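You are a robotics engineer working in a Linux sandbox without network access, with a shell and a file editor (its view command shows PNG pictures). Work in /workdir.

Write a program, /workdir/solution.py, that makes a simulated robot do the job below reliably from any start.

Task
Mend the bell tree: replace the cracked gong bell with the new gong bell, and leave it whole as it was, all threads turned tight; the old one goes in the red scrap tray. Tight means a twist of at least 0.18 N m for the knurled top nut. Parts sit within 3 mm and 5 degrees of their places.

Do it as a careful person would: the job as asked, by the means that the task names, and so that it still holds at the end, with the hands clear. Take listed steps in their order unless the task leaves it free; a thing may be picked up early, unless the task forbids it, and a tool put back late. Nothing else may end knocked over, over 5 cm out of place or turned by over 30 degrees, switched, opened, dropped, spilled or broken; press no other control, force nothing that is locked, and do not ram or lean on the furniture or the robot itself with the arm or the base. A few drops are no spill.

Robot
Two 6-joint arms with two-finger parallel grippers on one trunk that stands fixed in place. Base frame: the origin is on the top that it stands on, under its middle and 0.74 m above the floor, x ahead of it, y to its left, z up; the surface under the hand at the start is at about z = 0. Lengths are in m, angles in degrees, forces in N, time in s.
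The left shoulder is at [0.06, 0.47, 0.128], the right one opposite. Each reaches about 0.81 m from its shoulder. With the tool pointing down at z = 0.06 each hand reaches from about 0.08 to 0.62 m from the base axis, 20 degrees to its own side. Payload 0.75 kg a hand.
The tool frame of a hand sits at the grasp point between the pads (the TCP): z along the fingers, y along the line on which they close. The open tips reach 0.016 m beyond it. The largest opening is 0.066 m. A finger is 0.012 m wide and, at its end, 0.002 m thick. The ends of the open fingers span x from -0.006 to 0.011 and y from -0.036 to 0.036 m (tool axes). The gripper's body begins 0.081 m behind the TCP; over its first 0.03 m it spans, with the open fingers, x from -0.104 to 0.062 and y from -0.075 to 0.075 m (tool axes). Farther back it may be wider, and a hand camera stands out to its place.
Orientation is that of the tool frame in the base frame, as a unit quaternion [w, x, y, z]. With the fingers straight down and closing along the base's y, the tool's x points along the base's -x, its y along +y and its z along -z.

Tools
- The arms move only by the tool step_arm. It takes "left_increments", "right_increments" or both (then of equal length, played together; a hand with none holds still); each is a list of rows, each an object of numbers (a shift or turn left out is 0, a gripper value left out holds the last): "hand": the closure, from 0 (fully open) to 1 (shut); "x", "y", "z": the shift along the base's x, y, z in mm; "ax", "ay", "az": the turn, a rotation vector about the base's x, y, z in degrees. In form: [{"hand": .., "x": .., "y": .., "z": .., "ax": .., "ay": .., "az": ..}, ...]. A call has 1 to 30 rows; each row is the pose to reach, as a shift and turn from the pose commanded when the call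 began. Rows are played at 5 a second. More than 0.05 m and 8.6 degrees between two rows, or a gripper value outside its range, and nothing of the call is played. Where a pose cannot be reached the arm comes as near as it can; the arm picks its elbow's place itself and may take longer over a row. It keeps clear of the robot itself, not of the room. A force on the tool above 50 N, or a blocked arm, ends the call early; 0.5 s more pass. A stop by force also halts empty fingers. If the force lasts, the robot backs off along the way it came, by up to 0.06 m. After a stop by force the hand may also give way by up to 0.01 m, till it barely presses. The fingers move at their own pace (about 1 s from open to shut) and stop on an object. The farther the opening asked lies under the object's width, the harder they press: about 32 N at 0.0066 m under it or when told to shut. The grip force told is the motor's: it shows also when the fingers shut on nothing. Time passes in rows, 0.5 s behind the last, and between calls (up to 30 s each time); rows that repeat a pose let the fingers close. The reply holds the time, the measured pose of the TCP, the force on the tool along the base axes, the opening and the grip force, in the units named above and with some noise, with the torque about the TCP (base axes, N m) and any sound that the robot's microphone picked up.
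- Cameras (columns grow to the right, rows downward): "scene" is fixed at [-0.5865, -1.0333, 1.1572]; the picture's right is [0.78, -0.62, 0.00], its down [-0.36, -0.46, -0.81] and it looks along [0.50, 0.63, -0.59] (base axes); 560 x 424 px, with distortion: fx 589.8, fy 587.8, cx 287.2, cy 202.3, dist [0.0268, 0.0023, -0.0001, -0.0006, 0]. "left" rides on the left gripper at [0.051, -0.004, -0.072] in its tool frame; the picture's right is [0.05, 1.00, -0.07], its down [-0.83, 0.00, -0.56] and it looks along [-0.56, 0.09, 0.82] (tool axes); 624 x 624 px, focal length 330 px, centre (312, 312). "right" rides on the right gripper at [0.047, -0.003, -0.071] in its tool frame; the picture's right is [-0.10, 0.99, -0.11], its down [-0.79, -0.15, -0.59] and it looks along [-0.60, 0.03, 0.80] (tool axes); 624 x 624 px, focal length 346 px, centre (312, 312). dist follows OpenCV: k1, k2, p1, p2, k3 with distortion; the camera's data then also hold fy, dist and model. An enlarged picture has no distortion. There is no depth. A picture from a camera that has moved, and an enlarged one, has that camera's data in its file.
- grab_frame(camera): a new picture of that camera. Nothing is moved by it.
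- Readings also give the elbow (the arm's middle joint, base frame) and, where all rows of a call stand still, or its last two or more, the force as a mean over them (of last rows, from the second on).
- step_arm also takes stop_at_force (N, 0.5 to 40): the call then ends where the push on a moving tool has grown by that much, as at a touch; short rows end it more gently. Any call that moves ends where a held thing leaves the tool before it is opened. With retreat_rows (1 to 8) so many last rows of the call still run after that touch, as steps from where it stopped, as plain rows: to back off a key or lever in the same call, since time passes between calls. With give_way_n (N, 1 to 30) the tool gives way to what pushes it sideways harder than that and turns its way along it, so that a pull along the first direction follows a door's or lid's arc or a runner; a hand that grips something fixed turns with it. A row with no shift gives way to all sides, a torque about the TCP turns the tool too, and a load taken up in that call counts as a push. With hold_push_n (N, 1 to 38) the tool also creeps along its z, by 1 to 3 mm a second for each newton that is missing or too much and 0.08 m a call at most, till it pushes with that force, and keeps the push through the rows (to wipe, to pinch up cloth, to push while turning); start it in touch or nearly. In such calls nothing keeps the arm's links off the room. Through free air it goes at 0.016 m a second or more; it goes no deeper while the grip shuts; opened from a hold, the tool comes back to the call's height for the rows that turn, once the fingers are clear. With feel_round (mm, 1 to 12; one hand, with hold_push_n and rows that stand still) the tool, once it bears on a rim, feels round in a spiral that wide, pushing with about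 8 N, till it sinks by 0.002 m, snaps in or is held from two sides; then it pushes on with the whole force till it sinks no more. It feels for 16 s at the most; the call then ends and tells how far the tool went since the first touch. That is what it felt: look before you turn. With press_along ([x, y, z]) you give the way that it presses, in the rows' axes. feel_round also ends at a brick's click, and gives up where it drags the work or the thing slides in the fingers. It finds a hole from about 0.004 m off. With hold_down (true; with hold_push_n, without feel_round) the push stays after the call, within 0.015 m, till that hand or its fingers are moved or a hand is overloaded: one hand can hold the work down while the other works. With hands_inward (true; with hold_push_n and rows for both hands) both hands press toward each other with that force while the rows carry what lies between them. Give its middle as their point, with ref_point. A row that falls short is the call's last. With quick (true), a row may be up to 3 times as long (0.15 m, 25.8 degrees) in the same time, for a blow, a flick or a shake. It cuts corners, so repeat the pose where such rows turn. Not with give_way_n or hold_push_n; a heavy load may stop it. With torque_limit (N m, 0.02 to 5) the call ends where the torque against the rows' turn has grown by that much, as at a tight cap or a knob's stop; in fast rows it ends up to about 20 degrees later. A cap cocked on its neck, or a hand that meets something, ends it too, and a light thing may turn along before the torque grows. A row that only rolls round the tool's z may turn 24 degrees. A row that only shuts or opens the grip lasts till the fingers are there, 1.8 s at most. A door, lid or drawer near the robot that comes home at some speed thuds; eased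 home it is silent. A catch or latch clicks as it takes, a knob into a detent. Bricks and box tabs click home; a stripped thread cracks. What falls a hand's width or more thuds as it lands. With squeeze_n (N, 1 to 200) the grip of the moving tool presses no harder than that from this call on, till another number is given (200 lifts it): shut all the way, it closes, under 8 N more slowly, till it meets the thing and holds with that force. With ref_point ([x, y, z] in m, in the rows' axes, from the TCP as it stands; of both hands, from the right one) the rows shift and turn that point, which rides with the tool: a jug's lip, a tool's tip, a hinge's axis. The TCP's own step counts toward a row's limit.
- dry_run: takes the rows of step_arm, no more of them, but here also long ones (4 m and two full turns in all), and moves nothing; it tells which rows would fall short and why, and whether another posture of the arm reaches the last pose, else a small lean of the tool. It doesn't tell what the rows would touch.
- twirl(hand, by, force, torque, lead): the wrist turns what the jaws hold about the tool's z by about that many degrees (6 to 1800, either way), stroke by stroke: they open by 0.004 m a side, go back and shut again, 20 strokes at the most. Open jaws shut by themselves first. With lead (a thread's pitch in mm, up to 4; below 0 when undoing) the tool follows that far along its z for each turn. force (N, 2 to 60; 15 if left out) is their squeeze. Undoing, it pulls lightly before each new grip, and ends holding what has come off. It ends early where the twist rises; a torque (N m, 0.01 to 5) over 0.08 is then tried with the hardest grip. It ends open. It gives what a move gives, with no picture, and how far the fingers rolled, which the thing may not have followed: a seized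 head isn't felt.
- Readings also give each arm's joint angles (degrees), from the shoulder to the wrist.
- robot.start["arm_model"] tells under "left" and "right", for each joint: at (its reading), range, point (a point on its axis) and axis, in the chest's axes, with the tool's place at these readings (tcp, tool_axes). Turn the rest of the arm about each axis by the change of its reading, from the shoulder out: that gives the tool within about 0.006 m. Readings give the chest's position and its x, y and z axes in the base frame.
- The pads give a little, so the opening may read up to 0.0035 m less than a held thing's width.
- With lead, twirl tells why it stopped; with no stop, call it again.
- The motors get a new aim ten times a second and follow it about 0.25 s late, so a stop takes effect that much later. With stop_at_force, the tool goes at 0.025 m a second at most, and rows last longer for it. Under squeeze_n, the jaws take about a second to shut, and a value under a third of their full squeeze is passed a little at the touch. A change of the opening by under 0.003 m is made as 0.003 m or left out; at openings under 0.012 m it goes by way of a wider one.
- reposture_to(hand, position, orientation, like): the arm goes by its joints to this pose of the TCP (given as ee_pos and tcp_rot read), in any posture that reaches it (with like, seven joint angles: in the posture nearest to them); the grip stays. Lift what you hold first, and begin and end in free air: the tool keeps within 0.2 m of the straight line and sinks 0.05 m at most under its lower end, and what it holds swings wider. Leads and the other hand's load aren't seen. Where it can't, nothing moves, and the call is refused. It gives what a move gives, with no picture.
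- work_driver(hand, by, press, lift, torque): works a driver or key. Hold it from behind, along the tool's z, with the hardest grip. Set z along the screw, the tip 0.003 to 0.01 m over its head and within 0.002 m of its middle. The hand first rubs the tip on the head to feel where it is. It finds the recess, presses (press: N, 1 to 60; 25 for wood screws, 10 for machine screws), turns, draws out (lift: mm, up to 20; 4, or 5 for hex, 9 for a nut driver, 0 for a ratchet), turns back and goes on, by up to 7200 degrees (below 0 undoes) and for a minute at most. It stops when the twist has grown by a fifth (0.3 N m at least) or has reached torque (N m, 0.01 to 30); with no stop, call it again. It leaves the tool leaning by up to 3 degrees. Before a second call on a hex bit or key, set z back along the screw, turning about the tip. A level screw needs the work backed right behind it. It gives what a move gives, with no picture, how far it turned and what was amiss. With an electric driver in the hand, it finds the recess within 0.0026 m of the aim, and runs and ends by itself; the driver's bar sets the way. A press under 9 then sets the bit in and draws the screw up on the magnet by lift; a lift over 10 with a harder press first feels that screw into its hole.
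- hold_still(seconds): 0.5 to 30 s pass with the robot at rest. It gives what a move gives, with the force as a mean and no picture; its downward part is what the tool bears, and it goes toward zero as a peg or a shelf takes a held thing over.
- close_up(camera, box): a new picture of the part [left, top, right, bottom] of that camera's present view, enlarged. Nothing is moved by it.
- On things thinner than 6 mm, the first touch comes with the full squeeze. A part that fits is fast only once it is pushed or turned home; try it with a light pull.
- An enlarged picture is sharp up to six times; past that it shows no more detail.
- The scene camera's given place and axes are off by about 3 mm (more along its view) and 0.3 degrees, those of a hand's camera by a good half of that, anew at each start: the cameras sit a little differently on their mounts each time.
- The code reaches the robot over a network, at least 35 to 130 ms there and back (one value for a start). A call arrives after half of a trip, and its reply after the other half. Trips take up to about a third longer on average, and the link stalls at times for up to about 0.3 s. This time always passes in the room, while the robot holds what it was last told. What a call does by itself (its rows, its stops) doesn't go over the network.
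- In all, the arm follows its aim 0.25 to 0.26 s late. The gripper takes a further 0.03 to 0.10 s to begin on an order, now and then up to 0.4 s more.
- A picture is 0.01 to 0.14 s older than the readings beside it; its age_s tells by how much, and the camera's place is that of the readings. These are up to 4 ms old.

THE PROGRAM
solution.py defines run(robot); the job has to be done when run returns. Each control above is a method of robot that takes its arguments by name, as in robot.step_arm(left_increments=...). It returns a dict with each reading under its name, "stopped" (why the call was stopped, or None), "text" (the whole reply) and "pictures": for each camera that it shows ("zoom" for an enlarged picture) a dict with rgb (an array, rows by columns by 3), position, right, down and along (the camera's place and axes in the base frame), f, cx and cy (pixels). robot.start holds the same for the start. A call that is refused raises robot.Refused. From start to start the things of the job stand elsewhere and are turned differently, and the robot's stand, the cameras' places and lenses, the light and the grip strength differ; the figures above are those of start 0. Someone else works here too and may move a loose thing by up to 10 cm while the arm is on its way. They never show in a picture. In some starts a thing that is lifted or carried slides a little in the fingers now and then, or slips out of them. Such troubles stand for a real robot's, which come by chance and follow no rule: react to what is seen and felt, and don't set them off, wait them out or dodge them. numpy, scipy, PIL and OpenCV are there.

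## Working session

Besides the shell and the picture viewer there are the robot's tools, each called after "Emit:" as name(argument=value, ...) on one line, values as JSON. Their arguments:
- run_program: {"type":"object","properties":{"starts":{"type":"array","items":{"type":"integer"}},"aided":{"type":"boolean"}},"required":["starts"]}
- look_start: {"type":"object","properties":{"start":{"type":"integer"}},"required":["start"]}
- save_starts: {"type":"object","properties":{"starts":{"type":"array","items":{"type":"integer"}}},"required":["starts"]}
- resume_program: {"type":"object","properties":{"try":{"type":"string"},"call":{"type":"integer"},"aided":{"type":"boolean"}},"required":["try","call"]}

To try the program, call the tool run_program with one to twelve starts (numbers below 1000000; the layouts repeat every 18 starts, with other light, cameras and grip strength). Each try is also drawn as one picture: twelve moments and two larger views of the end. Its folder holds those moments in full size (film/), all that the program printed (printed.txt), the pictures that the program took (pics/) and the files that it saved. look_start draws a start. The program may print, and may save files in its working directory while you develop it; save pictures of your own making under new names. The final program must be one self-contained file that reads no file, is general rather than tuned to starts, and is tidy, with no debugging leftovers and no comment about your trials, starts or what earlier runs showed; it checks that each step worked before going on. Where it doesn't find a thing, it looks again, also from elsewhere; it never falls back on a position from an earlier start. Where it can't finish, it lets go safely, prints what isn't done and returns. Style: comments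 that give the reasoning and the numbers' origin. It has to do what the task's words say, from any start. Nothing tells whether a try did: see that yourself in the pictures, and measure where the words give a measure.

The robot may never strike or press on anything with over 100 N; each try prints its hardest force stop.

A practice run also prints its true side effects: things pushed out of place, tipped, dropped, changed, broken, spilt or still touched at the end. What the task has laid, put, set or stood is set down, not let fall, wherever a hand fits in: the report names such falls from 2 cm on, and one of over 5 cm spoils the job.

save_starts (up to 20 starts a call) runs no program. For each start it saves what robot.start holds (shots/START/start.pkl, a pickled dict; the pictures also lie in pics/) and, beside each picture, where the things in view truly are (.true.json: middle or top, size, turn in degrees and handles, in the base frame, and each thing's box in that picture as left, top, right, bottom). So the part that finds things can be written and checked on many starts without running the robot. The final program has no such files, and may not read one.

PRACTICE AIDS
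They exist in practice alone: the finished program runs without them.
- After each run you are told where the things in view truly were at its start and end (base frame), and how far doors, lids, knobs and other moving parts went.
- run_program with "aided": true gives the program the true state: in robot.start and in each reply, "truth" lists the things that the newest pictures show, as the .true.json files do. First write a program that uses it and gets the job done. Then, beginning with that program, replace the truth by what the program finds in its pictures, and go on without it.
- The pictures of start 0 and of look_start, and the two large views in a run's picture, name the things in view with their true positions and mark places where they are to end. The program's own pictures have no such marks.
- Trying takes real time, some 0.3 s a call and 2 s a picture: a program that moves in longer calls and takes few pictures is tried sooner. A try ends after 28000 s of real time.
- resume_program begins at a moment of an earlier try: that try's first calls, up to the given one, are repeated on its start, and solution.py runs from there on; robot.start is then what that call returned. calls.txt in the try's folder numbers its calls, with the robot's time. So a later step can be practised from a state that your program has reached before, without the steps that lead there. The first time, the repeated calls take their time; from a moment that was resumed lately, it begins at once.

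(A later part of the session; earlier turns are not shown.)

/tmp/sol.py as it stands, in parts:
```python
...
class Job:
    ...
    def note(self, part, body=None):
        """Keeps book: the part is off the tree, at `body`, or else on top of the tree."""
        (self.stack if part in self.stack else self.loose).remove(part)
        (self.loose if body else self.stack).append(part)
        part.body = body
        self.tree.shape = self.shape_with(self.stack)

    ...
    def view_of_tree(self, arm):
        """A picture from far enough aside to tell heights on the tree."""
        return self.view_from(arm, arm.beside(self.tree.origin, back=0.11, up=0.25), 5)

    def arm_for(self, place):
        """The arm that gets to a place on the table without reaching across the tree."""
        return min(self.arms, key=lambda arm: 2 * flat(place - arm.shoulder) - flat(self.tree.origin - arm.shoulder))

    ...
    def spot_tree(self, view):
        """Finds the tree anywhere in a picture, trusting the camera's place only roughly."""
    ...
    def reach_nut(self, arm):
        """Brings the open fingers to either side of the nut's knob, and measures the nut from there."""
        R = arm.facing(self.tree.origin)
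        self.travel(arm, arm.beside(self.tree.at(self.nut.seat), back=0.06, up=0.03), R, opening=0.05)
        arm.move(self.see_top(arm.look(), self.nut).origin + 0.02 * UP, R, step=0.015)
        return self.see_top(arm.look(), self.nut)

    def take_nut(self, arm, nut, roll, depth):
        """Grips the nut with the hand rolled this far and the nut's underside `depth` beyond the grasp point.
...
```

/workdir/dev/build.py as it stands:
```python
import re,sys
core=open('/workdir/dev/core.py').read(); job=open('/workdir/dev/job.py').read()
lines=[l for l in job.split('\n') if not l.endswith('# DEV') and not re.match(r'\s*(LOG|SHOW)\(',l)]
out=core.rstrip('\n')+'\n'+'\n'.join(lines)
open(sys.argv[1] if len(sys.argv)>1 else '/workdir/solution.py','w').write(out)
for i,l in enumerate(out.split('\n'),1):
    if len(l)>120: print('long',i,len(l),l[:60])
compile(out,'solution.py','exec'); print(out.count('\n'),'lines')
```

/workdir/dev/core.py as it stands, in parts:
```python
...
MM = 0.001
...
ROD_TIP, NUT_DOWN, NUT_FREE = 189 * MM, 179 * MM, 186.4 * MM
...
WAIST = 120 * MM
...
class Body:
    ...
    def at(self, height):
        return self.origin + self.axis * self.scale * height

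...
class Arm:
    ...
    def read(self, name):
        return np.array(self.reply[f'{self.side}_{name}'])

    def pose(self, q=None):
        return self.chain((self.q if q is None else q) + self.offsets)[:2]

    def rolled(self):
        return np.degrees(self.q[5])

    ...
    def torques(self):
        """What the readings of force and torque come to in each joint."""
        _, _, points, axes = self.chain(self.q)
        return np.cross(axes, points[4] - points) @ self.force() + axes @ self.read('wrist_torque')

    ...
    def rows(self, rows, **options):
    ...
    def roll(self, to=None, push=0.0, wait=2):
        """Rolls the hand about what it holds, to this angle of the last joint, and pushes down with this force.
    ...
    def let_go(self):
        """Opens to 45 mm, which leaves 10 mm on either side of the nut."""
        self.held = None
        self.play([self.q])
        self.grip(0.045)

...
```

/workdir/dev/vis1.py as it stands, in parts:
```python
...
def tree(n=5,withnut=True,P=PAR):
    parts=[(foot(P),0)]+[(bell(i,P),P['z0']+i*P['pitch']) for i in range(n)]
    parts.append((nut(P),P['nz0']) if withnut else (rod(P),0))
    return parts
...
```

```bash
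cd /workdir && for d in runs/041_*; do echo -n "$(basename $d) "; python3 - $d <<'EOF'
import sys,re
t=open(sys.argv[1]+'/log.txt').read()
m=re.findall(r'twists \[(.*?)\]',t,re.S)
v=m[-1].split()
h=re.findall(r'top top nut \S+ \S+ height (\S+)',t)
print(len(m),'strokes; last:',' '.join(v[-9:]),'| h0',h[0],'hend',h[-1], '| feel',len(re.findall(r'sunk.*True',t)))
EOF
done; awk '/sunk top nut/{f=1} f' runs/041_start112/log.txt | sed 's/  */ /g' | cut -c1-175 | head -52
```

```text
041_start106 3 strokes; last: 0.04 0.05 0.04 0.07 0.01 -0.01 0.08 0.38 0.49 | h0 179.33 hend 179.05 | feel 1
041_start107 2 strokes; last: 0.04 0.01 -0.02 0.04 0.02 0.09 0.24 0.31 0.42 | h0 179.18 hend 179.07 | feel 2
041_start108 2 strokes; last: 0.04 0.01 0.03 0.18 0.11 0.23 0.29 0.35 0.46 | h0 179.2 hend 179.33 | feel 0
041_start109 1 strokes; last: 0.06 0.06 -0.01 -0.02 0.13 0.19 0.23 0.31 0.42 | h0 179.07 hend 178.86 | feel 0
041_start110 3 strokes; last: 0.03 0.11 0.17 0.24 0.3 0.38 0.3 0.3 0.59 | h0 179.24 hend 179.77 | feel 0
041_start111 3 strokes; last: 0.29 0.38 0.21 0.07 0.01 0.28 0.14 0.15 0.39 | h0 179.31 hend 178.8 | feel 0
041_start112 2 strokes; last: 0.02 0.03 0.03 0.06 0.14 0.15 0.24 0.39 0.53 | h0 179.35 hend 178.97 | feel 0
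041_start113 2 strokes; last: 0.05 0.01 0.03 0.21 0.26 0.19 -0.01 0.36 0.42 | h0 179.17 hend 179.12 | feel 0
041_start114 4 strokes; last: 0.01 0.07 0.04 0.17 0.15 0.23 0.27 0.38 0.33 | h0 179.17 hend 179.33 | feel 1
041_start115 2 strokes; last: 0.04 0.16 0.18 0.28 0.36 0.25 0.16 -0.01 0.35 | h0 179.02 hend 178.83 | feel 0
041_start116 1 strokes; last: 0.06 0.03 0.01 0.17 0.24 0.23 -0.07 0.35 0.5 | h0 179.36 hend 179.04 | feel 1
041_start117 2 strokes; last: 0.07 0.04 0.07 0.05 0.02 0.05 0.23 0.32 0.44 | h0 179.14 hend 178.94 | feel 0
sunk top nut right 0 False [ 0.35 0.31 -3.41]
#375 step_ r (12, [0.7, -3.8, -5.5, -2.3, 3.0]) t 797.1 p [255.9 -76.2 203.1] F [2.81, 5.29, 17.37] T [-0.5, 0.06, 0.08] w 22.8 33.6 r 60.0 
#376 step_ r (3, [0.8, 1.1, 16.5, 1.9, -1.2]) t 798.4 p [255.9 -76.3 203.3] F [0.51, 1.21, -0.1] T [-0.05, -0.1, 0.02] w 22.8 32.7 r 60.0 
#377 step_ r (5, [0.3, 0.6, 0.0, 0.2, -0.1]) t 800.0 p [255.9 -76.9 203.2] F [0.32, 0.24, -0.91] T [-0.13, 0.07, 0.02] w 44.8 0.1 r 60.0 
#378 step_ r (3, [0, 0, 0, 0, 0]) t 801.3 p [255.9 -76.9 203.2] F [0.19, 0.52, -0.43] T [-0.11, 0.12, 0.03] w 44.8 0.1 r 60.0 
tree 0.39 0.9 0.91 [250.64 -80.8 183.81] [0.04 0.06]
top top nut 0.39 0.68 height 186.36 186.4 [ 0.55 -0.17 -0. ] [0.12 0.05]
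#380 step_ r (16, [-1.4, -0.2, -0.1, 0.2, -7.4]) t 805.9 p [254.4 -77.5 204.7] F [-1.9, -2.9, -2.9] T [0.08, -0.08, 0.01] w 44.8 0.1 r -51.0 
#381 step_ r (16, [-0.1, -0.1, -0.0, 0.5, -6.9]) t 809.7 p [255.3 -75.6 205.1] F [1.78, 3.09, 1.22] T [0.13, -0.14, 0.02] w 44.8 0.1 r -154.9 
#382 step_ r (4, [-4.8, -1.9, -1.5, 0.7, -0.2]) t 811.2 p [251.6 -76.8 199.7] F [5.26, 9.36, 2.16] T [-0.15, 0.09, 0.04] w 44.8 0.1 r -154.8 
#383 step_ r (3, [0.7, 0.4, -12.8, -1.7, 0.5]) t 812.4 p [250.7 -77.4 195.6] F [0.9, 0.46, 1.87] T [0.09, 0.03, 0.0] w 44.8 0.1 r -154.6 
#384 step_ r (3, [1.7, 0.9, 6.3, 0.5, 0.2]) t 813.6 p [250.9 -77.7 200.2] F [-3.68, -7.02, -3.31] T [0.13, -0.11, 0.02] w 44.8 0.0 r -154.5 
#385 step_ r (4, [-2.9, -2.3, 3.6, 1.0, -0.5]) t 815.0 p [250.7 -77.5 196.7] F [4.6, 9.06, 2.03] T [-0.17, 0.03, -0.02] w 44.8 0.1 r -154.5 
#386 step_ r (5, [1.6, 1.1, -3.1, -0.5, 0.2]) t 816.7 p [250.9 -77.8 196.7] F [-1.22, -2.14, -0.03] T [0.19, -0.1, 0.02] w 22.9 33.1 r -154.5 
#387 step_ r (3, [0, 0, 0, 0, 0]) t 818.1 p [250.9 -77.8 196.7] F [-1.68, -3.67, -0.15] T [0.23, -0.09, 0.0] w 22.9 33.3 r -154.5 
width top nut 22.9 24.822263005871797
#388 step_ r (23, [3.3, 2.0, -5.1, -1.1, 8.6]) t 823.3 p [255. -75.8 196. ] F [-0.7, -1.6, -0.1] T [0.06, -0.04, 0.05] w 22.9 32.8 r 7.7 
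#389 step_ r (22, [-1.5, -4.5, -0.2, -2.0, 7.3]) t 828.3 p [254. -79.9 195.7] F [2.49, 3.54, 6.48] T [0.27, 0.35, 0.04] w 22.9 33.3 r 154.6 
#390 step_ r (3, [0.8, 1.5, 9.7, 1.5, -0.4]) t 829.5 p [254.1 -80. 195.8] F [-0.24, -1.29, -3.12] T [0.09, -0.15, 0.0] w 22.9 33.2 r 154.5 
#391 step_ r (5, [0.0, 0.0, -0.0, -0.0, 0.0]) t 831.4 p [253.9 -79.5 196. ] F [-0.65, -0.71, -3.39] T [-0.04, -0.06, 0.0] w 44.9 0.2 r 154.5 
#392 step_ r (3, [0, 0, 0, 0, 0]) t 832.6 p [253.9 -79.5 196. ] F [-0.35, -0.78, -3.25] T [0.03, -0.08, 0.0] w 44.9 0.1 r 154.5 
tree 0.4 0.93 0.9 [251.84 -83.4 184.14] [ 0.04 -0.03]
top top nut 0.4 0.64 height 185.6 186.36 [ 0.92 0.36 -0. ] [ 0.26 -0.08]
#394 step_ r (23, [0.2, -1.0, -4.1, 3.8, -11.6]) t 838.7 p [253.3 -80.6 196.3] F [-1.8, -2.9, -2.2] T [0.08, -0.08, 0.0] w 44.9 0.0 r -7.6 
#395 step_ r (22, [-0.1, -0.1, -0.0, 3.8, -9.8]) t 843.8 p [254.5 -79.5 197.1] F [3.2, 5.92, 2.54] T [-0.14, 0.04, -0.02] w 44.9 0.0 r -154.7 
#396 step_ r (4, [-2.2, -0.7, 4.3, 0.4, -1.3]) t 845.2 p [253.3 -80. 197.7] F [4.88, 9.28, 2.27] T [-0.13, 0.12, 0.03] w 44.9 0.1 r -154.2 
#397 step_ r (3, [-0.5, 2.1, -3.1, -0.4, 0.3]) t 846.4 p [252.2 -79.5 197.2] F [0.88, 1.31, -0.75] T [0.12, -0.01, 0.02] w 44.9 0.2 r -154.1 
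#398 step_ r (5, [1.2, 0.3, 2.2, 0.2, -0.1]) t 848.0 p [251.8 -79.3 197.3] F [-2.65, -4.56, -4.97] T [0.24, 0.03, 0.01] w 23.8 33.0 r -154.1 
#399 step_ r (3, [0, 0, 0, 0, 0]) t 849.3 p [251.8 -79.4 197.3] F [-2.92, -5.0, -5.15] T [0.22, -0.04, 0.01] w 23.8 33.0 r -154.1 
width top nut 23.8 24.822263005871797
#400 step_ r (23, [0.8, 1.5, -16.1, -0.5, 9.7]) t 854.5 p [255. -75.7 196.4] F [0.0, 2.0, 8.1] T [-0.02, -0.24, 0.0] w 23.8 33.0 r 7.5 
#401 step_ r (22, [-1.6, -4.8, -0.2, -2.3, 6.3]) t 859.6 p [253.5 -80.2 195.8] F [1.32, 1.76, 6.1] T [0.1, -0.14, 0.03] w 23.8 33.2 r 154.7 
#402 step_ r (3, [2.2, 1.0, 10.2, 1.4, -0.9]) t 860.8 p [253.6 -80.3 195.8] F [0.09, 0.79, 1.91] T [-0.14, -0.08, 0.02] w 23.8 33.2 r 154.8 
#403 step_ r (5, [-0.8, 0.4, 0.0, 0.0, -0.0]) t 862.5 p [253.6 -80.3 195.8] F [0.45, 0.47, -0.01] T [-0.01, -0.09, 0.03] w 44.8 0.1 r 154.8 
#404 step_ r (3, [0, 0, 0, 0, 0]) t 863.7 p [253.6 -80.3 195.8] F [1.08, 1.21, 0.61] T [-0.02, -0.1, 0.01] w 44.8 0.0 r 154.8 
tree 0.41 0.94 0.92 [251.48 -83.47 184.44] [ 0.05 -0.03]
top top nut 0.41 0.63 height 184.37 185.6 [ 0.86 0.33 -0. ] [ 0.27 -0.11]
#406 step_ r (23, [1.8, -0.2, 2.5, 1.0, -8.8]) t 869.9 p [254.3 -80.7 197.7] F [-1.2, -0.9, -1.4] T [0.07, -0.07, 0.0] w 44.8 0.1 r -7.3 
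#407 step_ r (22, [-0.1, -0.1, -0.0, 0.5, -8.4]) t 874.9 p [254.7 -80.2 197.6] F [2.74, 5.12, 2.08] T [-0.21, 0.08, 0.04] w 44.8 0.1 r -154.8 
#408 step_ r (3, [-4.3, -0.0, 2.2, 0.7, -0.0]) t 876.1 p [252.4 -78.7 195.2] F [4.54, 8.14, 2.35] T [-0.11, 0.12, 0.05] w 44.8 0.0 r -154.9 
#409 step_ r (3, [1.2, -0.6, -3.2, -0.9, 0.3]) t 877.3 p [251.8 -79.9 195.1] F [1.78, 3.99, 0.17] T [-0.04, -0.02, -0.02] w 44.8 0.0 r -154.9 
#410 step_ r (5, [0.3, 0.6, 0.0, 0.2, -0.1]) t 879.0 p [251.5 -79.6 194.9] F [3.29, 7.0, 4.28] T [-0.03, 0.14, 0.02] w 23.0 32.9 r -154.9 
#411 step_ r (3, [0, 0, 0, 0, 0]) t 880.2 p [251.5 -79.6 194.9] F [3.73, 7.14, 4.33] T [-0.11, 0.1, 0.0] w 23.0 32.8 r -154.9 
width top nut 23.0 24.822263005871797
#412 step_ r (23, [4.0, 4.1, -3.6, -0.5, 8.9]) t 885.4 p [256.2 -77.5 194.6] F [-0.3, -2.5, 0.9] T [0.18, 0.29, 0.03] w 23.0 33.6 r 7.4 
#413 step_ r (22, [-1.6, -5.0, -0.2, -1.5, 7.7]) t 890.5 p [254.9 -82.5 194. ] F [1.65, 2.46, 6.19] T [-0.04, 0.33, 0.02] w 22.9 33.4 r 154.8 
#414 step_ r (3, [0.4, 0.5, 9.3, 1.2, -0.3]) t 891.7 p [254.9 -82.6 194.1] F [2.07, 3.47, -1.22] T [-0.26, 0.29, 0.02] w 22.9 32.7 r 154.9 
#415 step_ r (5, [0.0, 0.0, -0.0, -0.0, 0.0]) t 893.5 p [253.9 -81.5 194.7] F [1.13, 1.72, -2.67] T [-0.08, 0.04, -0.02] w 44.9 0.0 r 155.0 
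#416 step_ r (3, [0, 0, 0, 0, 0]) t 894.8 p [253.9 -81.5 194.7] F [0.43, 1.27, -3.32] T [-0.07, 0.04, 0.02] w 44.9 0.0 r 155.0 
tree 0.4 0.94 0.91 [252.78 -85.33 184.22] [ 0.05 -0.02]
top top nut 0.4 0.61 height 183.51 184.37 [ 0.9 0.29 -0. ] [ 0.28 -0.05]
#418 step_ r (23, [-1.3, -0.4, -6.8, 1.6, -9.3]) t 900.9 p [254.6 -81.5 194.3] F [2.5, 4.0, 1.1] T [-0.05, 0.0, -0.01] w 44.9 0.1 r -6.9 
```

```bash
cd /workdir && cat > dev/brk.py <<'EOF'
import numpy as np, job
from core import *
def fn(j,R):
    j.note(j.nut); j.nut.seat=NUT_DOWN; j.busy=None; j.steps=[]
    arm=j.arm_for(j.tree.origin)
    s=j.spot_tree(j.view_of_tree(arm)); j.tree.origin[:2]=s.at(WAIST)[:2]
    nut=j.reach_nut(arm)
    j.take_nut(arm,nut,60,13*MM)
    arm.roll(push=6)
    out=[]
    for i in range(24):
        z=arm.pose(arm.q-arm.offsets)[1][:,2]*-1.5
        arm.rows([dict(ax=z[0],ay=z[1],az=z[2])]*4)
        out.append(f'{arm.rolled():.1f}:{arm.torques()[5]:.2f}')
    print(' '.join(out))
    arm.let_go()
EOF
cat > solution.py <<'EOF'
import sys, os; sys.path.insert(0,'/workdir/dev'); import drv, brk
def run(robot): drv.go(robot, resume=('041_'+os.getcwd().split('_')[-1],7), then=brk.fn)
EOF
```

```text
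(no output)
```

Emit:
resume_program(try="041_start111", call=501)

```text
start 111: the program ran to its end; ended at 1144 s after 42 calls; force stops 0; side effects: none; picture: runs/042_start111/film.png
truly, at the start (base frame, m): bell tree foot middle [0.322, 0.093, 0.092], turned -108.0 degrees; largest gong bell middle [0.322, 0.093, 0.05], turned -108.0 degrees; large gong bell middle [0.322, 0.093, 0.078], turned -108.0 degrees; new gong bell middle [0.271, -0.116, 0.017], turned -108.0 degrees; small gong bell middle [0.322, 0.093, 0.134], turned -108.0 degrees; smallest gong bell middle [0.322, 0.093, 0.162], turned -108.0 degrees; knurled top nut middle [0.322, 0.093, 0.199], turned -108.0 degrees; cracked gong bell middle [0.322, 0.093, 0.106], turned -108.0 degrees; red scrap tray top [0.288, 0.315, 0.0], turned -94.0 degrees; red scrap tray middle [0.288, 0.315, 0.002], turned -94.0 degrees; yellow t-shirt middle [0.512, -0.469, 0.029], its own corners (two of the hem, then the upper outer ends) [[0.506, -0.39, -0.001], [0.515, -0.462, -0.001], [0.415, -0.521, -0.002], [0.588, -0.413, -0.002]], the middle of its top edge [0.491, -0.553, 0.002], 20% lying open; clothes basket middle [0.503, -0.467, 0.031], turned -179.0 degrees
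truly, at the end (base frame, m): bell tree foot middle [0.321, 0.094, 0.092], turned -107.0 degrees; largest gong bell middle [0.321, 0.094, 0.05], turned -106.0 degrees; large gong bell middle [0.321, 0.094, 0.078], turned -105.0 degrees; new gong bell middle [0.321, 0.095, 0.106], turned -112.0 degrees; small gong bell middle [0.322, 0.094, 0.134], turned -104.0 degrees; smallest gong bell middle [0.321, 0.094, 0.162], turned -90.0 degrees; knurled top nut middle [0.321, 0.094, 0.199], turned -154.0 degrees; cracked gong bell middle [0.289, 0.323, 0.017], turned -84.0 degrees; red scrap tray top [0.288, 0.315, 0.0], turned -94.0 degrees; red scrap tray middle [0.288, 0.315, 0.002], turned -94.0 degrees; yellow t-shirt middle [0.512, -0.469, 0.029], its own corners (two of the hem, then the upper outer ends) [[0.506, -0.39, -0.001], [0.515, -0.462, -0.001], [0.415, -0.521, -0.002], [0.588, -0.413, -0.002]], the middle of its top edge [0.491, -0.553, 0.002], 20% lying open; clothes basket middle [0.503, -0.467, 0.031], turned -179.0 degrees; spares tray middle [0.29, -0.138, 0.002], turned -95.0 degrees
59.9:0.20 58.6:0.23 57.1:0.25 55.3:0.22 53.8:0.15 52.1:0.15 50.5:0.11 49.2:0.10 47.3:0.07 45.6:0.05 43.9:0.03 42.4:-0.02 40.7:-0.01 39.3:0.01 38.1:0.06 37.4:0.15 36.1:0.22 35.0:0.27 33.5:0.32 32.2:0.34 30.8:0.32 29.3:0.28 27.6:0.28 25.8:0.25
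The new bell is on the tree, the top nut is tight and the cracked bell lies in the red tray.
```

Emit:
resume_program(try="041_start115", call=442)

```text
start 115: the program ran to its end; ended at 1039 s after 42 calls; force stops 0; side effects: none; picture: runs/043_start115/film.png
truly, at the start (base frame, m): bell tree foot middle [0.246, -0.093, 0.082], turned -97.0 degrees; largest gong bell middle [0.246, -0.093, 0.043], turned -97.0 degrees; large gong bell middle [0.246, -0.093, 0.069], turned -97.0 degrees; new gong bell middle [0.237, -0.308, 0.013], turned -97.0 degrees; small gong bell middle [0.246, -0.093, 0.121], turned -97.0 degrees; smallest gong bell middle [0.246, -0.093, 0.147], turned -97.0 degrees; knurled top nut middle [0.246, -0.093, 0.181], turned -97.0 degrees; cracked gong bell middle [0.246, -0.093, 0.095], turned -97.0 degrees; red scrap tray top [0.209, 0.156, -0.003], turned -82.0 degrees; spares tray middle [0.256, -0.34, -0.001], turned -91.0 degrees; leaflet middle [0.526, -0.124, 0.123], turned -76.0 degrees
truly, at the end (base frame, m): bell tree foot middle [0.247, -0.096, 0.082], turned -98.0 degrees; largest gong bell middle [0.247, -0.096, 0.043], turned -96.0 degrees; large gong bell middle [0.247, -0.096, 0.069], turned -94.0 degrees; new gong bell middle [0.247, -0.096, 0.095], turned -73.0 degrees; small gong bell middle [0.248, -0.095, 0.121], turned -90.0 degrees; smallest gong bell middle [0.247, -0.096, 0.147], turned -88.0 degrees; knurled top nut middle [0.247, -0.096, 0.181], turned 3.0 degrees; cracked gong bell middle [0.208, 0.164, 0.013], turned -92.0 degrees; red scrap tray top [0.209, 0.156, -0.003], turned -82.0 degrees; spares tray middle [0.256, -0.34, -0.001], turned -91.0 degrees;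 yellow t-shirt middle [0.49, -0.584, 0.026], its own corners (two of the hem, then the upper outer ends) [[0.479, -0.506, -0.004], [0.493, -0.577, -0.004], [0.396, -0.641, -0.004], [0.563, -0.523, -0.004]], the middle of its top edge [0.475, -0.669, 0.0], 20% lying open; clothes basket middle [0.481, -0.582, 0.029], turned -175.0 degrees; red scrap tray middle [0.209, 0.156, -0.001], turned -82.0 degrees
57.8:0.04 56.1:-0.03 55.2:0.00 54.1:0.04 52.7:0.13 51.6:0.16 50.3:0.21 49.0:0.20 47.7:0.24 46.0:0.22 44.6:0.26 42.7:0.21 41.3:0.18 39.9:0.20 38.3:0.17 36.6:0.19 34.9:0.16 33.5:0.17 31.7:0.12 30.5:0.16 28.9:0.15 27.7:0.15 25.9:0.12 24.4:0.11
The new bell is on the tree, the top nut is tight and the cracked bell lies in the red tray.
```

```bash
cd /workdir && cat runs/*/log.txt | grep -E "^ +>" | sed -E 's/[-0-9.]+//g' | cut -c1-150 | sort | uniq -c | sort -rn | head -40; echo; cat runs/041*/log.txt | grep -E "^ +>" | cut -c1-200 | sort | uniq -c | sort -rn | head; python3 - <<'EOF'
import re,glob
best=[]
for f in glob.glob('/workdir/runs/*/log.txt'):
    for l in open(f):
        m=re.match(r'#(\d+) .* p \[(.*?)\] F \[(.*?)\] T \[(.*?)\] w (\S+) (\S+) r (\S+)',l)
        if m and 18<float(m[5])<26:
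            best.append((eval(m[4])[2],f.split('/')[-2],m[1]))
print(sorted(best)[-15:])
EOF
```

```text
    125       > stops so far: , the hardest at  N
     14       > right hand out of reach, approached as far as the arm can: row  (row : the arm would meet the robot's body; short by  m and  degrees)
     10       > stopped in row  (right hand): the held thing left the tool; the commanded pose is now the measured one
      9       > the right tool went since the first touch: [, , ] | stopped in row  (right hand): it sank and bears again, or is held from two sides; the comm
      7       > stopped in row  (left hand): the held thing left the tool; the commanded pose is now the measured one
      6       > the right tool went since the first touch: [, , ]
      4       > stopped in row  (right hand): the force on the tool passed its limit at  N (the readings are from after the stop); the commanded pose is now t
      2       > the left tool went since the first touch: [, , ]
      2       > stops so far: , the hardest at  N | stopped in row  (right hand): the force on the tool passed its limit at  N (the readings are from after th
      2       > right hand out of reach, approached as far as the arm can: row  (row : the arm would meet the other arm; short by  m and  degrees)
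      1       > stops so far: , the hardest at  N | stopped in row  (right hand): the held thing left the tool; the commanded pose is now the measured one
      1       > heard: thud

      1       > the right tool went since the first touch: [0.0022, 0.0036, -0.0028] | stopped in row 2 (right hand): it sank and bears again, or is held from two sides; the commanded pose is now the measured
      1       > the right tool went since the first touch: [0.0005, 0.0013, -0.0499]
      1       > the right tool went since the first touch: [0.0, 0.0, -0.0076] | stopped in row 2 (right hand): it sank and bears again, or is held from two sides; the commanded pose is now the measured one
      1       > the right tool went since the first touch: [0.0, -0.0019, 0.0003]
      1       > the right tool went since the first touch: [-0.0007, -0.0001, -0.0245] | stopped in row 2 (right hand): it sank and bears again, or is held from two sides; the commanded pose is now the measur
      1       > stopped in row 6 (right hand): the held thing left the tool; the commanded pose is now the measured one
      1       > stopped in row 6 (left hand): the held thing left the tool; the commanded pose is now the measured one
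[(0.47, '026_start20', '484'), (0.48, '022_start1', '539'), (0.48, '026_start32', '431'), (0.48, '041_start106', '452'), (0.49, '024_start3', '274'), (0.49, '026_start25', '453'), (0.49, '041_start116', '456'), (0.51, '026_start27', '491'), (0.51, '027_start36', '574'), (0.52, '026_start30', '446'), (0.53, '041_start112', '494'), (0.54, '026_start31', '472'), (0.55, '026_start28', '419'), (0.56, '022_start1', '544'), (0.59, '041_start110', '478')]
```

```bash
cd /workdir && for s in 106 107 114 116; do echo "## $s"; grep -B6 -A3 -E "^sunk.*True" runs/041_start$s/log.txt | sed 's/  */ /g' | cut -c1-185; done; cat runs/041*/log.txt | grep "^sunk" | sed 's/  */ /g' | awk '{print}' | sort | cut -c6-70 | paste - - | head -40
```

```text
## 106
#278 step_ r (3, [0.3, -0.7, 5.0, 0.9, -0.3]) t 601.5 p [282.9 -15.1 223.5] F [0.46, 0.64, -0.84] T [-0.17, 0.05, -0.04] w 19.0 32.6 r 4.5 
#279 step_ r (12, [-1.2, -3.1, -10.0, -0.2, -0.1]) t 604.5 p [282. -16.5 219.7] F [5.26, 11.26, 10.89] T [-0.14, 0.09, -0.01] w 19.0 33.2 r 4.9 
sunk small bell right 2 False [-0.9 -0.46 -0.39]
#280 step_ r (3, [0.8, 1.5, -4.9, -0.5, 0.4]) t 605.6 p [282. -16.5 219.6] F [-2.37, -4.66, 2.42] T [0.13, -0.02, 0.0] w 19.0 32.6 r 4.9 
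#281 step_ r (2, [0, 0, 0, 0, 0]) {'hold_push_n': 3, 'feel_round': 3, 'press_along': [0, 0, -1]} t 614.0 p [283. -14.7 168.6] F [4.3, 9.0, 4.43] T [-0.11, 0.06, 0.06] w 19.0 33.1 r 4.9 
 > the right tool went since the first touch: [0.0005, 0.0013, -0.0499]
sunk small bell right 2 True [ -0.35 0.43 -51.38]
#282 step_ r (3, [-1.3, 0.6, 0.1, 0.9, -0.7]) t 615.1 p [283. -14.6 164.9] F [8.4, 15.0, 4.5] T [-0.13, 0.1, -0.03] w 19.0 33.1 r 5.0 
#283 step_ r (9, [1.6, 0.2, -26.8, -1.7, 1.4]) t 617.5 p [283. -13.9 154.7] F [3.68, 7.82, 14.3] T [-0.32, 0.14, 0.02] w 19.0 33.4 r 4.5 
seat [-0.06 0.7 -0.29]
## 107
#287 step_ r (3, [0.7, -0.3, 0.0, -0.0, 0.0]) t 629.7 p [221.6 -38.2 208.5] F [0.37, 0.64, -1.15] T [-0.02, 0.05, -0.01] w 18.2 32.5 r -2.6 
#288 step_ r (11, [-1.2, -1.6, -7.9, 1.2, 0.1]) t 632.5 p [221.9 -39.2 204.5] F [2.9, 7.2, 5.7] T [-0.19, 0.02, 0.0] w 18.2 33.1 r -2.7 
sunk small bell right 0 False [ 0.33 -0.12 -1.35]
#289 step_ r (3, [0.1, 1.8, -3.8, -0.5, 0.1]) t 633.7 p [222.1 -39.3 203.3] F [0.77, 1.36, 2.26] T [-0.15, -0.03, -0.04] w 18.2 32.4 r -3.1 
#290 step_ r (2, [0, 0, 0, 0, 0]) {'hold_push_n': 3, 'feel_round': 3, 'press_along': [0, 0, -1]} t 642.6 p [222.4 -38.6 160.9] F [1.66, 3.68, 3.73] T [-0.15, 0.09, 0.03] w 18.2 32.9 r -
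 > the right tool went since the first touch: [0.0, 0.0, -0.0076] | stopped in row 2 (right hand): it sank and bears again, or is held from two sides; the commanded pose is now the meas
sunk small bell right 0 True [ 0.78 0.53 -44.97]
#291 step_ r (4, [0.3, 0.3, -13.8, -1.6, 0.3]) t 644.0 p [222.9 -38.8 152.1] F [0.6, 1.6, 2.3] T [-0.19, 0.11, 0.02] w 18.2 32.9 r -3.1 
#292 step_ r (8, [-0.6, 0.0, -11.8, -0.6, 0.2]) t 646.2 p [223.1 -38.7 144.8] F [-0.39, -1.77, 7.34] T [-0.29, 0.14, 0.04] w 18.2 32.9 r -3.1 
seat [ 0.69 -0.07 1.57]
--
#347 step_ r (3, [-0.7, -0.3, -0.0, -0.2, -0.1]) t 741.6 p [220.6 -41.1 197. ] F [3.2, 8.8, 1.59] T [0.15, 0.06, -0.01] w 22.7 32.9 r -3.2 
#348 step_ r (10, [1.5, 0.3, -3.3, 1.2, -0.6]) t 744.2 p [220.7 -41.4 195.7] F [3.34, 11.22, 5.44] T [-0.19, 0.04, 0.01] w 22.7 32.4 r -3.0 
sunk top nut right 0 False [-0.21 -0.28 0.86]
#349 step_ r (3, [-0.4, 1.9, -3.8, -0.4, 0.3]) t 745.4 p [220.7 -41.4 195.7] F [1.97, 6.12, 6.38] T [-0.05, 0.06, 0.02] w 22.7 32.3 r -3.0 
#350 step_ r (2, [0, 0, 0, 0, 0]) {'hold_push_n': 3, 'feel_round': 3, 'press_along': [0, 0, -1]} t 761.8 p [222.8 -38.2 192.8] F [0.04, -0.15, 5.71] T [0.21, -0.1, 0.01] w 23.0 32.8 r -
 > the right tool went since the first touch: [0.0022, 0.0036, -0.0028] | stopped in row 2 (right hand): it sank and bears again, or is held from two sides; the commanded pose is now th
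sunk top nut right 0 True [ 2.02 2.96 -2.07]
#351 step_ r (12, [2.3, -1.2, -2.2, -0.2, 0.2]) t 764.8 p [223.4 -40.7 192. ] F [-3.94, -9.9, -5.67] T [0.56, 0.06, 0.08] w 23.0 33.2 r 60.4 
#352 step_ r (3, [-2.5, -0.4, 2.5, 0.5, 0.1]) t 766.0 p [223.4 -40.7 192. ] F [0.44, 0.37, -0.38] T [0.07, 0.17, 0.01] w 23.0 33.1 r 60.4 
#353 step_ r (5, [0.0, 0.0, -0.0, -0.0, 0.0]) t 767.9 p [223.6 -40.8 192. ] F [0.82, 1.29, 0.43] T [-0.17, 0.12, -0.01] w 45.0 0.1 r 60.4 
## 114
#293 step_ r (3, [0.0, 0.1, 3.9, 0.9, -0.5]) t 657.9 p [261.5 -57.5 217.3] F [4.49, 8.17, 0.97] T [-0.17, 0.19, 0.06] w 17.8 32.7 r -1.3 
#294 step_ r (11, [-0.7, 0.4, -11.5, -0.1, 0.4]) t 660.7 p [261.2 -57.6 216.8] F [4.4, 8.05, 9.24] T [-0.3, 0.07, -0.05] w 17.8 32.5 r -1.3 
sunk small bell right 0 False [0.55 0.42 2.01]
#295 step_ r (3, [0.3, 1.8, -3.9, -0.5, 0.1]) t 661.9 p [261.1 -57.5 216.9] F [-1.2, -3.15, 2.93] T [0.15, -0.14, 0.02] w 17.8 33.0 r -1.3 
#296 step_ r (2, [0, 0, 0, 0, 0]) {'hold_push_n': 3, 'feel_round': 3, 'press_along': [0, 0, -1]} t 667.0 p [260.4 -57.2 192.4] F [1.6, 2.5, 4.68] T [0.29, -0.22, -0.03] w 17.8 33.2 r -1
 > the right tool went since the first touch: [-0.0007, -0.0001, -0.0245] | stopped in row 2 (right hand): it sank and bears again, or is held from two sides; the commanded pose is now 
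sunk small bell right 0 True [ -0.36 0.58 -22.42]
#297 step_ r (10, [2.7, 0.5, -34.1, -0.1, 0.2]) t 669.6 p [261.2 -57.2 164.2] F [-0.2, 0.6, 2.7] T [-0.26, 0.06, 0.0] w 17.8 32.6 r -1.0 
#298 step_ r (10, [-1.6, 0.3, -15.7, -1.1, 0.8]) t 672.2 p [261. -56.6 153.4] F [-1.33, -2.09, 10.68] T [0.14, -0.1, -0.01] w 17.8 33.1 r -1.2 
seat [0.58 0.45 1.99]
## 116
#357 step_ r (3, [-0.6, 0.1, -9.0, -1.3, 0.4]) t 729.7 p [226. -6. 216.1] F [2.17, 5.83, 1.32] T [0.14, 0.07, 0.0] w 24.8 32.7 r 1.9 
#358 step_ r (10, [-1.7, -0.5, -5.3, 0.7, -0.4]) t 732.2 p [225.1 -5.7 211.7] F [5.64, 13.79, 6.64] T [-0.14, 0.09, 0.04] w 24.8 32.7 r 1.7 
sunk top nut right 0 False [-0.35 0.5 -1.29]
#359 step_ r (3, [1.1, 1.3, -4.8, -0.5, 0.3]) t 733.4 p [225. -6.5 209.7] F [0.09, 0.12, -0.62] T [0.21, -0.01, 0.02] w 24.5 33.6 r 1.6 
#360 step_ r (2, [0, 0, 0, 0, 0]) {'hold_push_n': 3, 'feel_round': 3, 'press_along': [0, 0, -1]} t 751.0 p [225.4 -7.5 209.2] F [-1.16, -0.77, 5.52] T [0.26, -0.2, -0.01] w 24.1 32.9 r 
 > the right tool went since the first touch: [0.0, -0.0019, 0.0003]
sunk top nut right 0 True [-0.11 -1.16 -3.8 ]
#361 step_ r (12, [0.8, -1.4, -2.0, -2.5, -0.4]) t 753.9 p [226.7 -9.5 209.3] F [-0.91, 8.25, -1.32] T [0.27, 0.14, 0.0] w 24.1 33.6 r 59.9 
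#362 step_ r (3, [-7.3, 4.2, -8.1, -0.7, 0.5]) t 755.1 p [226.7 -9.4 209.2] F [-1.37, 2.58, 3.71] T [0.05, -0.05, -0.07] w 24.5 33.7 r 59.9 
#363 step_ r (5, [-0.0, -0.0, 0.0, 0.0, -0.0]) t 756.8 p [232.5 -13.2 205.4] F [-0.46, -0.35, 1.66] T [0.19, 0.05, 0.03] w 45.4 0.0 r 59.8 
new bell right 0 False [ -0.37 -0.78 -10.49]	new bell right 0 False [ -0.68 -0.97 -10.42]
new bell right 0 False [ -0.75 0.08 -11.46]	new bell right 0 False [ 0.35 -0.37 -10.73]
new bell right 0 False [ 0.36 0.75 -8.01]	new bell right 0 False [ 0.66 -0.31 -9.45]
new bell right 0 False [ 0.67 0.19 -5.97]	new bell right 0 False [-0.71 -0.79 -9.89]
new bell right 2 False [ 0.12 0.26 -7.41]	new bell right 3 False [ 0.4 0.55 -7.69]
new bell right 34 False [ -0.42 -0.14 -10.07]	new bell right 8 False [ 0.02 0.11 -10.24]
small bell left 1 False [ 0.66 -0.64 -11.53]	small bell left 3 False [ 0.02 -0.89 -6.67]
small bell right 0 False [ 0.18 0.02 -11.19]	small bell right 0 False [ 0.31 0.35 -5.21]
small bell right 0 False [ 0.33 -0.12 -1.35]	small bell right 0 False [ 0.55 0.22 -7.69]
small bell right 0 False [-0.12 -1.05 -7.53]	small bell right 0 False [-0.22 -0.41 -9.98]
small bell right 0 False [0.55 0.42 2.01]	small bell right 0 True [ -0.36 0.58 -22.42]
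small bell right 0 True [ 0.78 0.53 -44.97]	small bell right 1 False [-0.08 -0.01 -9.92]
small bell right 2 False [-0.9 -0.46 -0.39]	small bell right 2 True [ -0.35 0.43 -51.38]
small bell right 3 False [ -0.07 0.61 -11.3 ]	smallest bell left 1 False [ 0.31 -0.38 -6.78]
smallest bell left 4 False [ 0.7 -0.5 -5.27]	smallest bell right 0 False [ 0.25 0.47 -5.86]
smallest bell right 0 False [ 0.27 0.12 -10.69]	smallest bell right 0 False [ 0.57 0.78 -7.21]
smallest bell right 0 False [-0.26 -0.21 -7.17]	smallest bell right 0 False [-0.49 -1.3 -9.46]
smallest bell right 0 False [-0.52 -0.28 -6.74]	smallest bell right 1 False [ 0.41 -1.06 -5.97]
smallest bell right 1 False [ 1.17 0.18 -6.32]	smallest bell right 2 False [ 0.46 0.18 -9.64]
smallest bell right 3 False [ 0.65 0.3 -8.81]	top nut left 0 False [ 0.47 -0.11 -3.66]
top nut left 0 False [ 0.74 -1.17 -3.23]	top nut right 0 False [ 0.03 -0.33 -2.21]
top nut right 0 False [ 0.17 1.03 -2.75]	top nut right 0 False [ 0.23 0.52 -3.47]
top nut right 0 False [ 0.26 0.32 -3.35]	top nut right 0 False [ 0.35 0.31 -3.41]
top nut right 0 False [ 0.45 0.08 -4.59]	top nut right 0 False [-0.12 0.19 -3.06]
top nut right 0 False [-0.21 -0.28 0.86]	top nut right 0 False [-0.35 0.5 -1.29]
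top nut right 0 False [-0.4 -0.76 -2.59]	top nut right 0 True [ 2.02 2.96 -2.07]
top nut right 0 True [-0.11 -1.16 -3.8 ]	
```

```bash
cd /workdir && python3 dev/build.py && grep -l "not where it was" runs/*/log.txt runs/*/printed.txt | cut -d/ -f2 | sort -u | tr '\n' ' '; for f in $(grep -l "not where it was" runs/*/log.txt); do echo "## $f"; grep -E "^part |MISSED|^spot" $f | sed 's/array//g; s/  */ /g' | cut -c1-70 | grep -vE "cracked" | awk '/MISSED/{m=3} {if(m>0){print; m--} else if(!done && /^spot/) print}' | head -9; done
```

```text
1441 lines
024_start2 024_start6 024_start8 025_start2 025_start23 026_start28 027_start33 030_start102 040_start36 041_start107 041_start109 ## runs/024_start2/log.txt
MISSED the top nut is not where it was
MISSED the top nut is not where it was
MISSED the fingers missed the top nut
MISSED the top nut is not where it was
MISSED the top nut is not where it was
## runs/024_start6/log.txt
MISSED the top nut is not where it was
part top nut (0.47, ([347.84, -64.88, -0.34]))
part top nut (0.39, ([347.83, -65.3 , 0.91]))
spot [ 2. -288. -3.49]
MISSED the top nut does not stand where it was set down
part top nut (0.38, ([ -0.04, -295.06, -4.04]))
part top nut (0.4, ([ -0.21, -280.84, 0.92]))
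MISSED a part left the fingers
part top nut (0.41, ([ 36.62, -327.57, -1.49]))
## runs/024_start8/log.txt
spot [ 2. -288. -3.04]
spot [ 2. -207. -3.04]
spot [ 305. -156. -3.04]
spot [296. 213. 2.96]
MISSED the new bell is not where it was
## runs/025_start2/log.txt
MISSED the top nut does not sit on the tree
part top nut None
part top nut (0.43, ([329.12, 194.83, -8.73]))
MISSED the top nut is not where it was
part top nut None
part top nut None
MISSED the top nut is not where it was
part top nut None
part top nut None
## runs/025_start23/log.txt
MISSED the top nut does not sit on the tree
spot [ 2. -276. -8.37]
part top nut (0.56, ([ 2.67, -275.86, -10.5 ]))
spot [ 2. -213. -8.37]
spot [ 68. -156. -8.37]
spot [296. 159. -2.37]
MISSED the smallest bell is not where it was
part smallest bell (0.71, ([ 45.67, -240.95, -8.03]))
part smallest bell (0.64, ([ 45.92, -241.6 , -8.4 ]))
## runs/026_start28/log.txt
spot [ 2. -276. -6.04]
spot [ 2. -213. -6.04]
spot [ 314. -372. -6.04]
spot [308. 216. -0.04]
MISSED the small bell is not where it was
part small bell (0.72, ([ 401.82, -331.91, -6.11]))
part small bell (0.8, ([ 400.85, -333.73, -4.7 ]))
## runs/027_start33/log.txt
spot [ 2. -276. -6.52] 35.35000041723251
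spot [ 8. -213. -6.52] 22.892093564271928
spot [ 74. -270. -6.52] 48.33999886751175
spot [290. 153. -0.52] 21.513495085239413
MISSED a part left the fingers
part new bell (0.72, ([ 302.3 , -295.95, -4.83]))
part new bell (0.73, ([ 302.04, -295.83, -5.99]))
MISSED the smallest bell is not where it was
part smallest bell (0.73, ([ -17.5 , -164.42, -6.05]))
## runs/040_start36/log.txt
MISSED the top nut is not where it was
part top nut (0.67, ([ 47.53, -178.45, -1.48]), ([ 0.97, 0.03, -0.24])
part top nut (0.7, ([ 48.11, -177.73, -1.49]), ([ 0.97, 0.03, -0.24]))
spot [ 2. -276. -2.06] 59.349996900558466
MISSED the top nut does not stand where it was set down
part top nut (0.62, ([ -1.17, -274.84, -1.48]), ([-0.25, 0.94, -0.24])
part top nut (0.71, ([ -1. , -274.61, -1.69]), ([-0.24, 0.93, -0.28]))
spot [ 95. -141. -2.06] 71.34998396635056
## runs/041_start107/log.txt
spot [ 2. -273. -10.34] 68.35000023841859
spot [ 2. -210. -10.34] 58.90137916326523
spot [ 68. -156. -10.34] 41.06558724880219
spot [215. 228. -4.34] 14.894883570671084
MISSED the small bell is not where it was
part small bell (0.84, ([ 86.37, -68.56, -12.87]), ([0., 0., 1.]))
part small bell (0.86, ([ 86.48, -68.56, -12.44]), ([-0., 0., 1.]))
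## runs/041_start109/log.txt
spot [ 2. -276. -9.37] 49.66629103422164
spot [ 11. -210. -9.37] 21.664196903705598
spot [ 74. -270. -9.37] 47.112098481655124
spot [248. 126. -3.37] 18.56000298023224
MISSED the small bell is not where it was
part small bell (0.76, ([ 142.66, -215.8 , -8.18]), ([-0., 0., 1.]))
part small bell (0.75, ([ 142.68, -216.43, -8.18]), ([-0., 0., 1.]))
```

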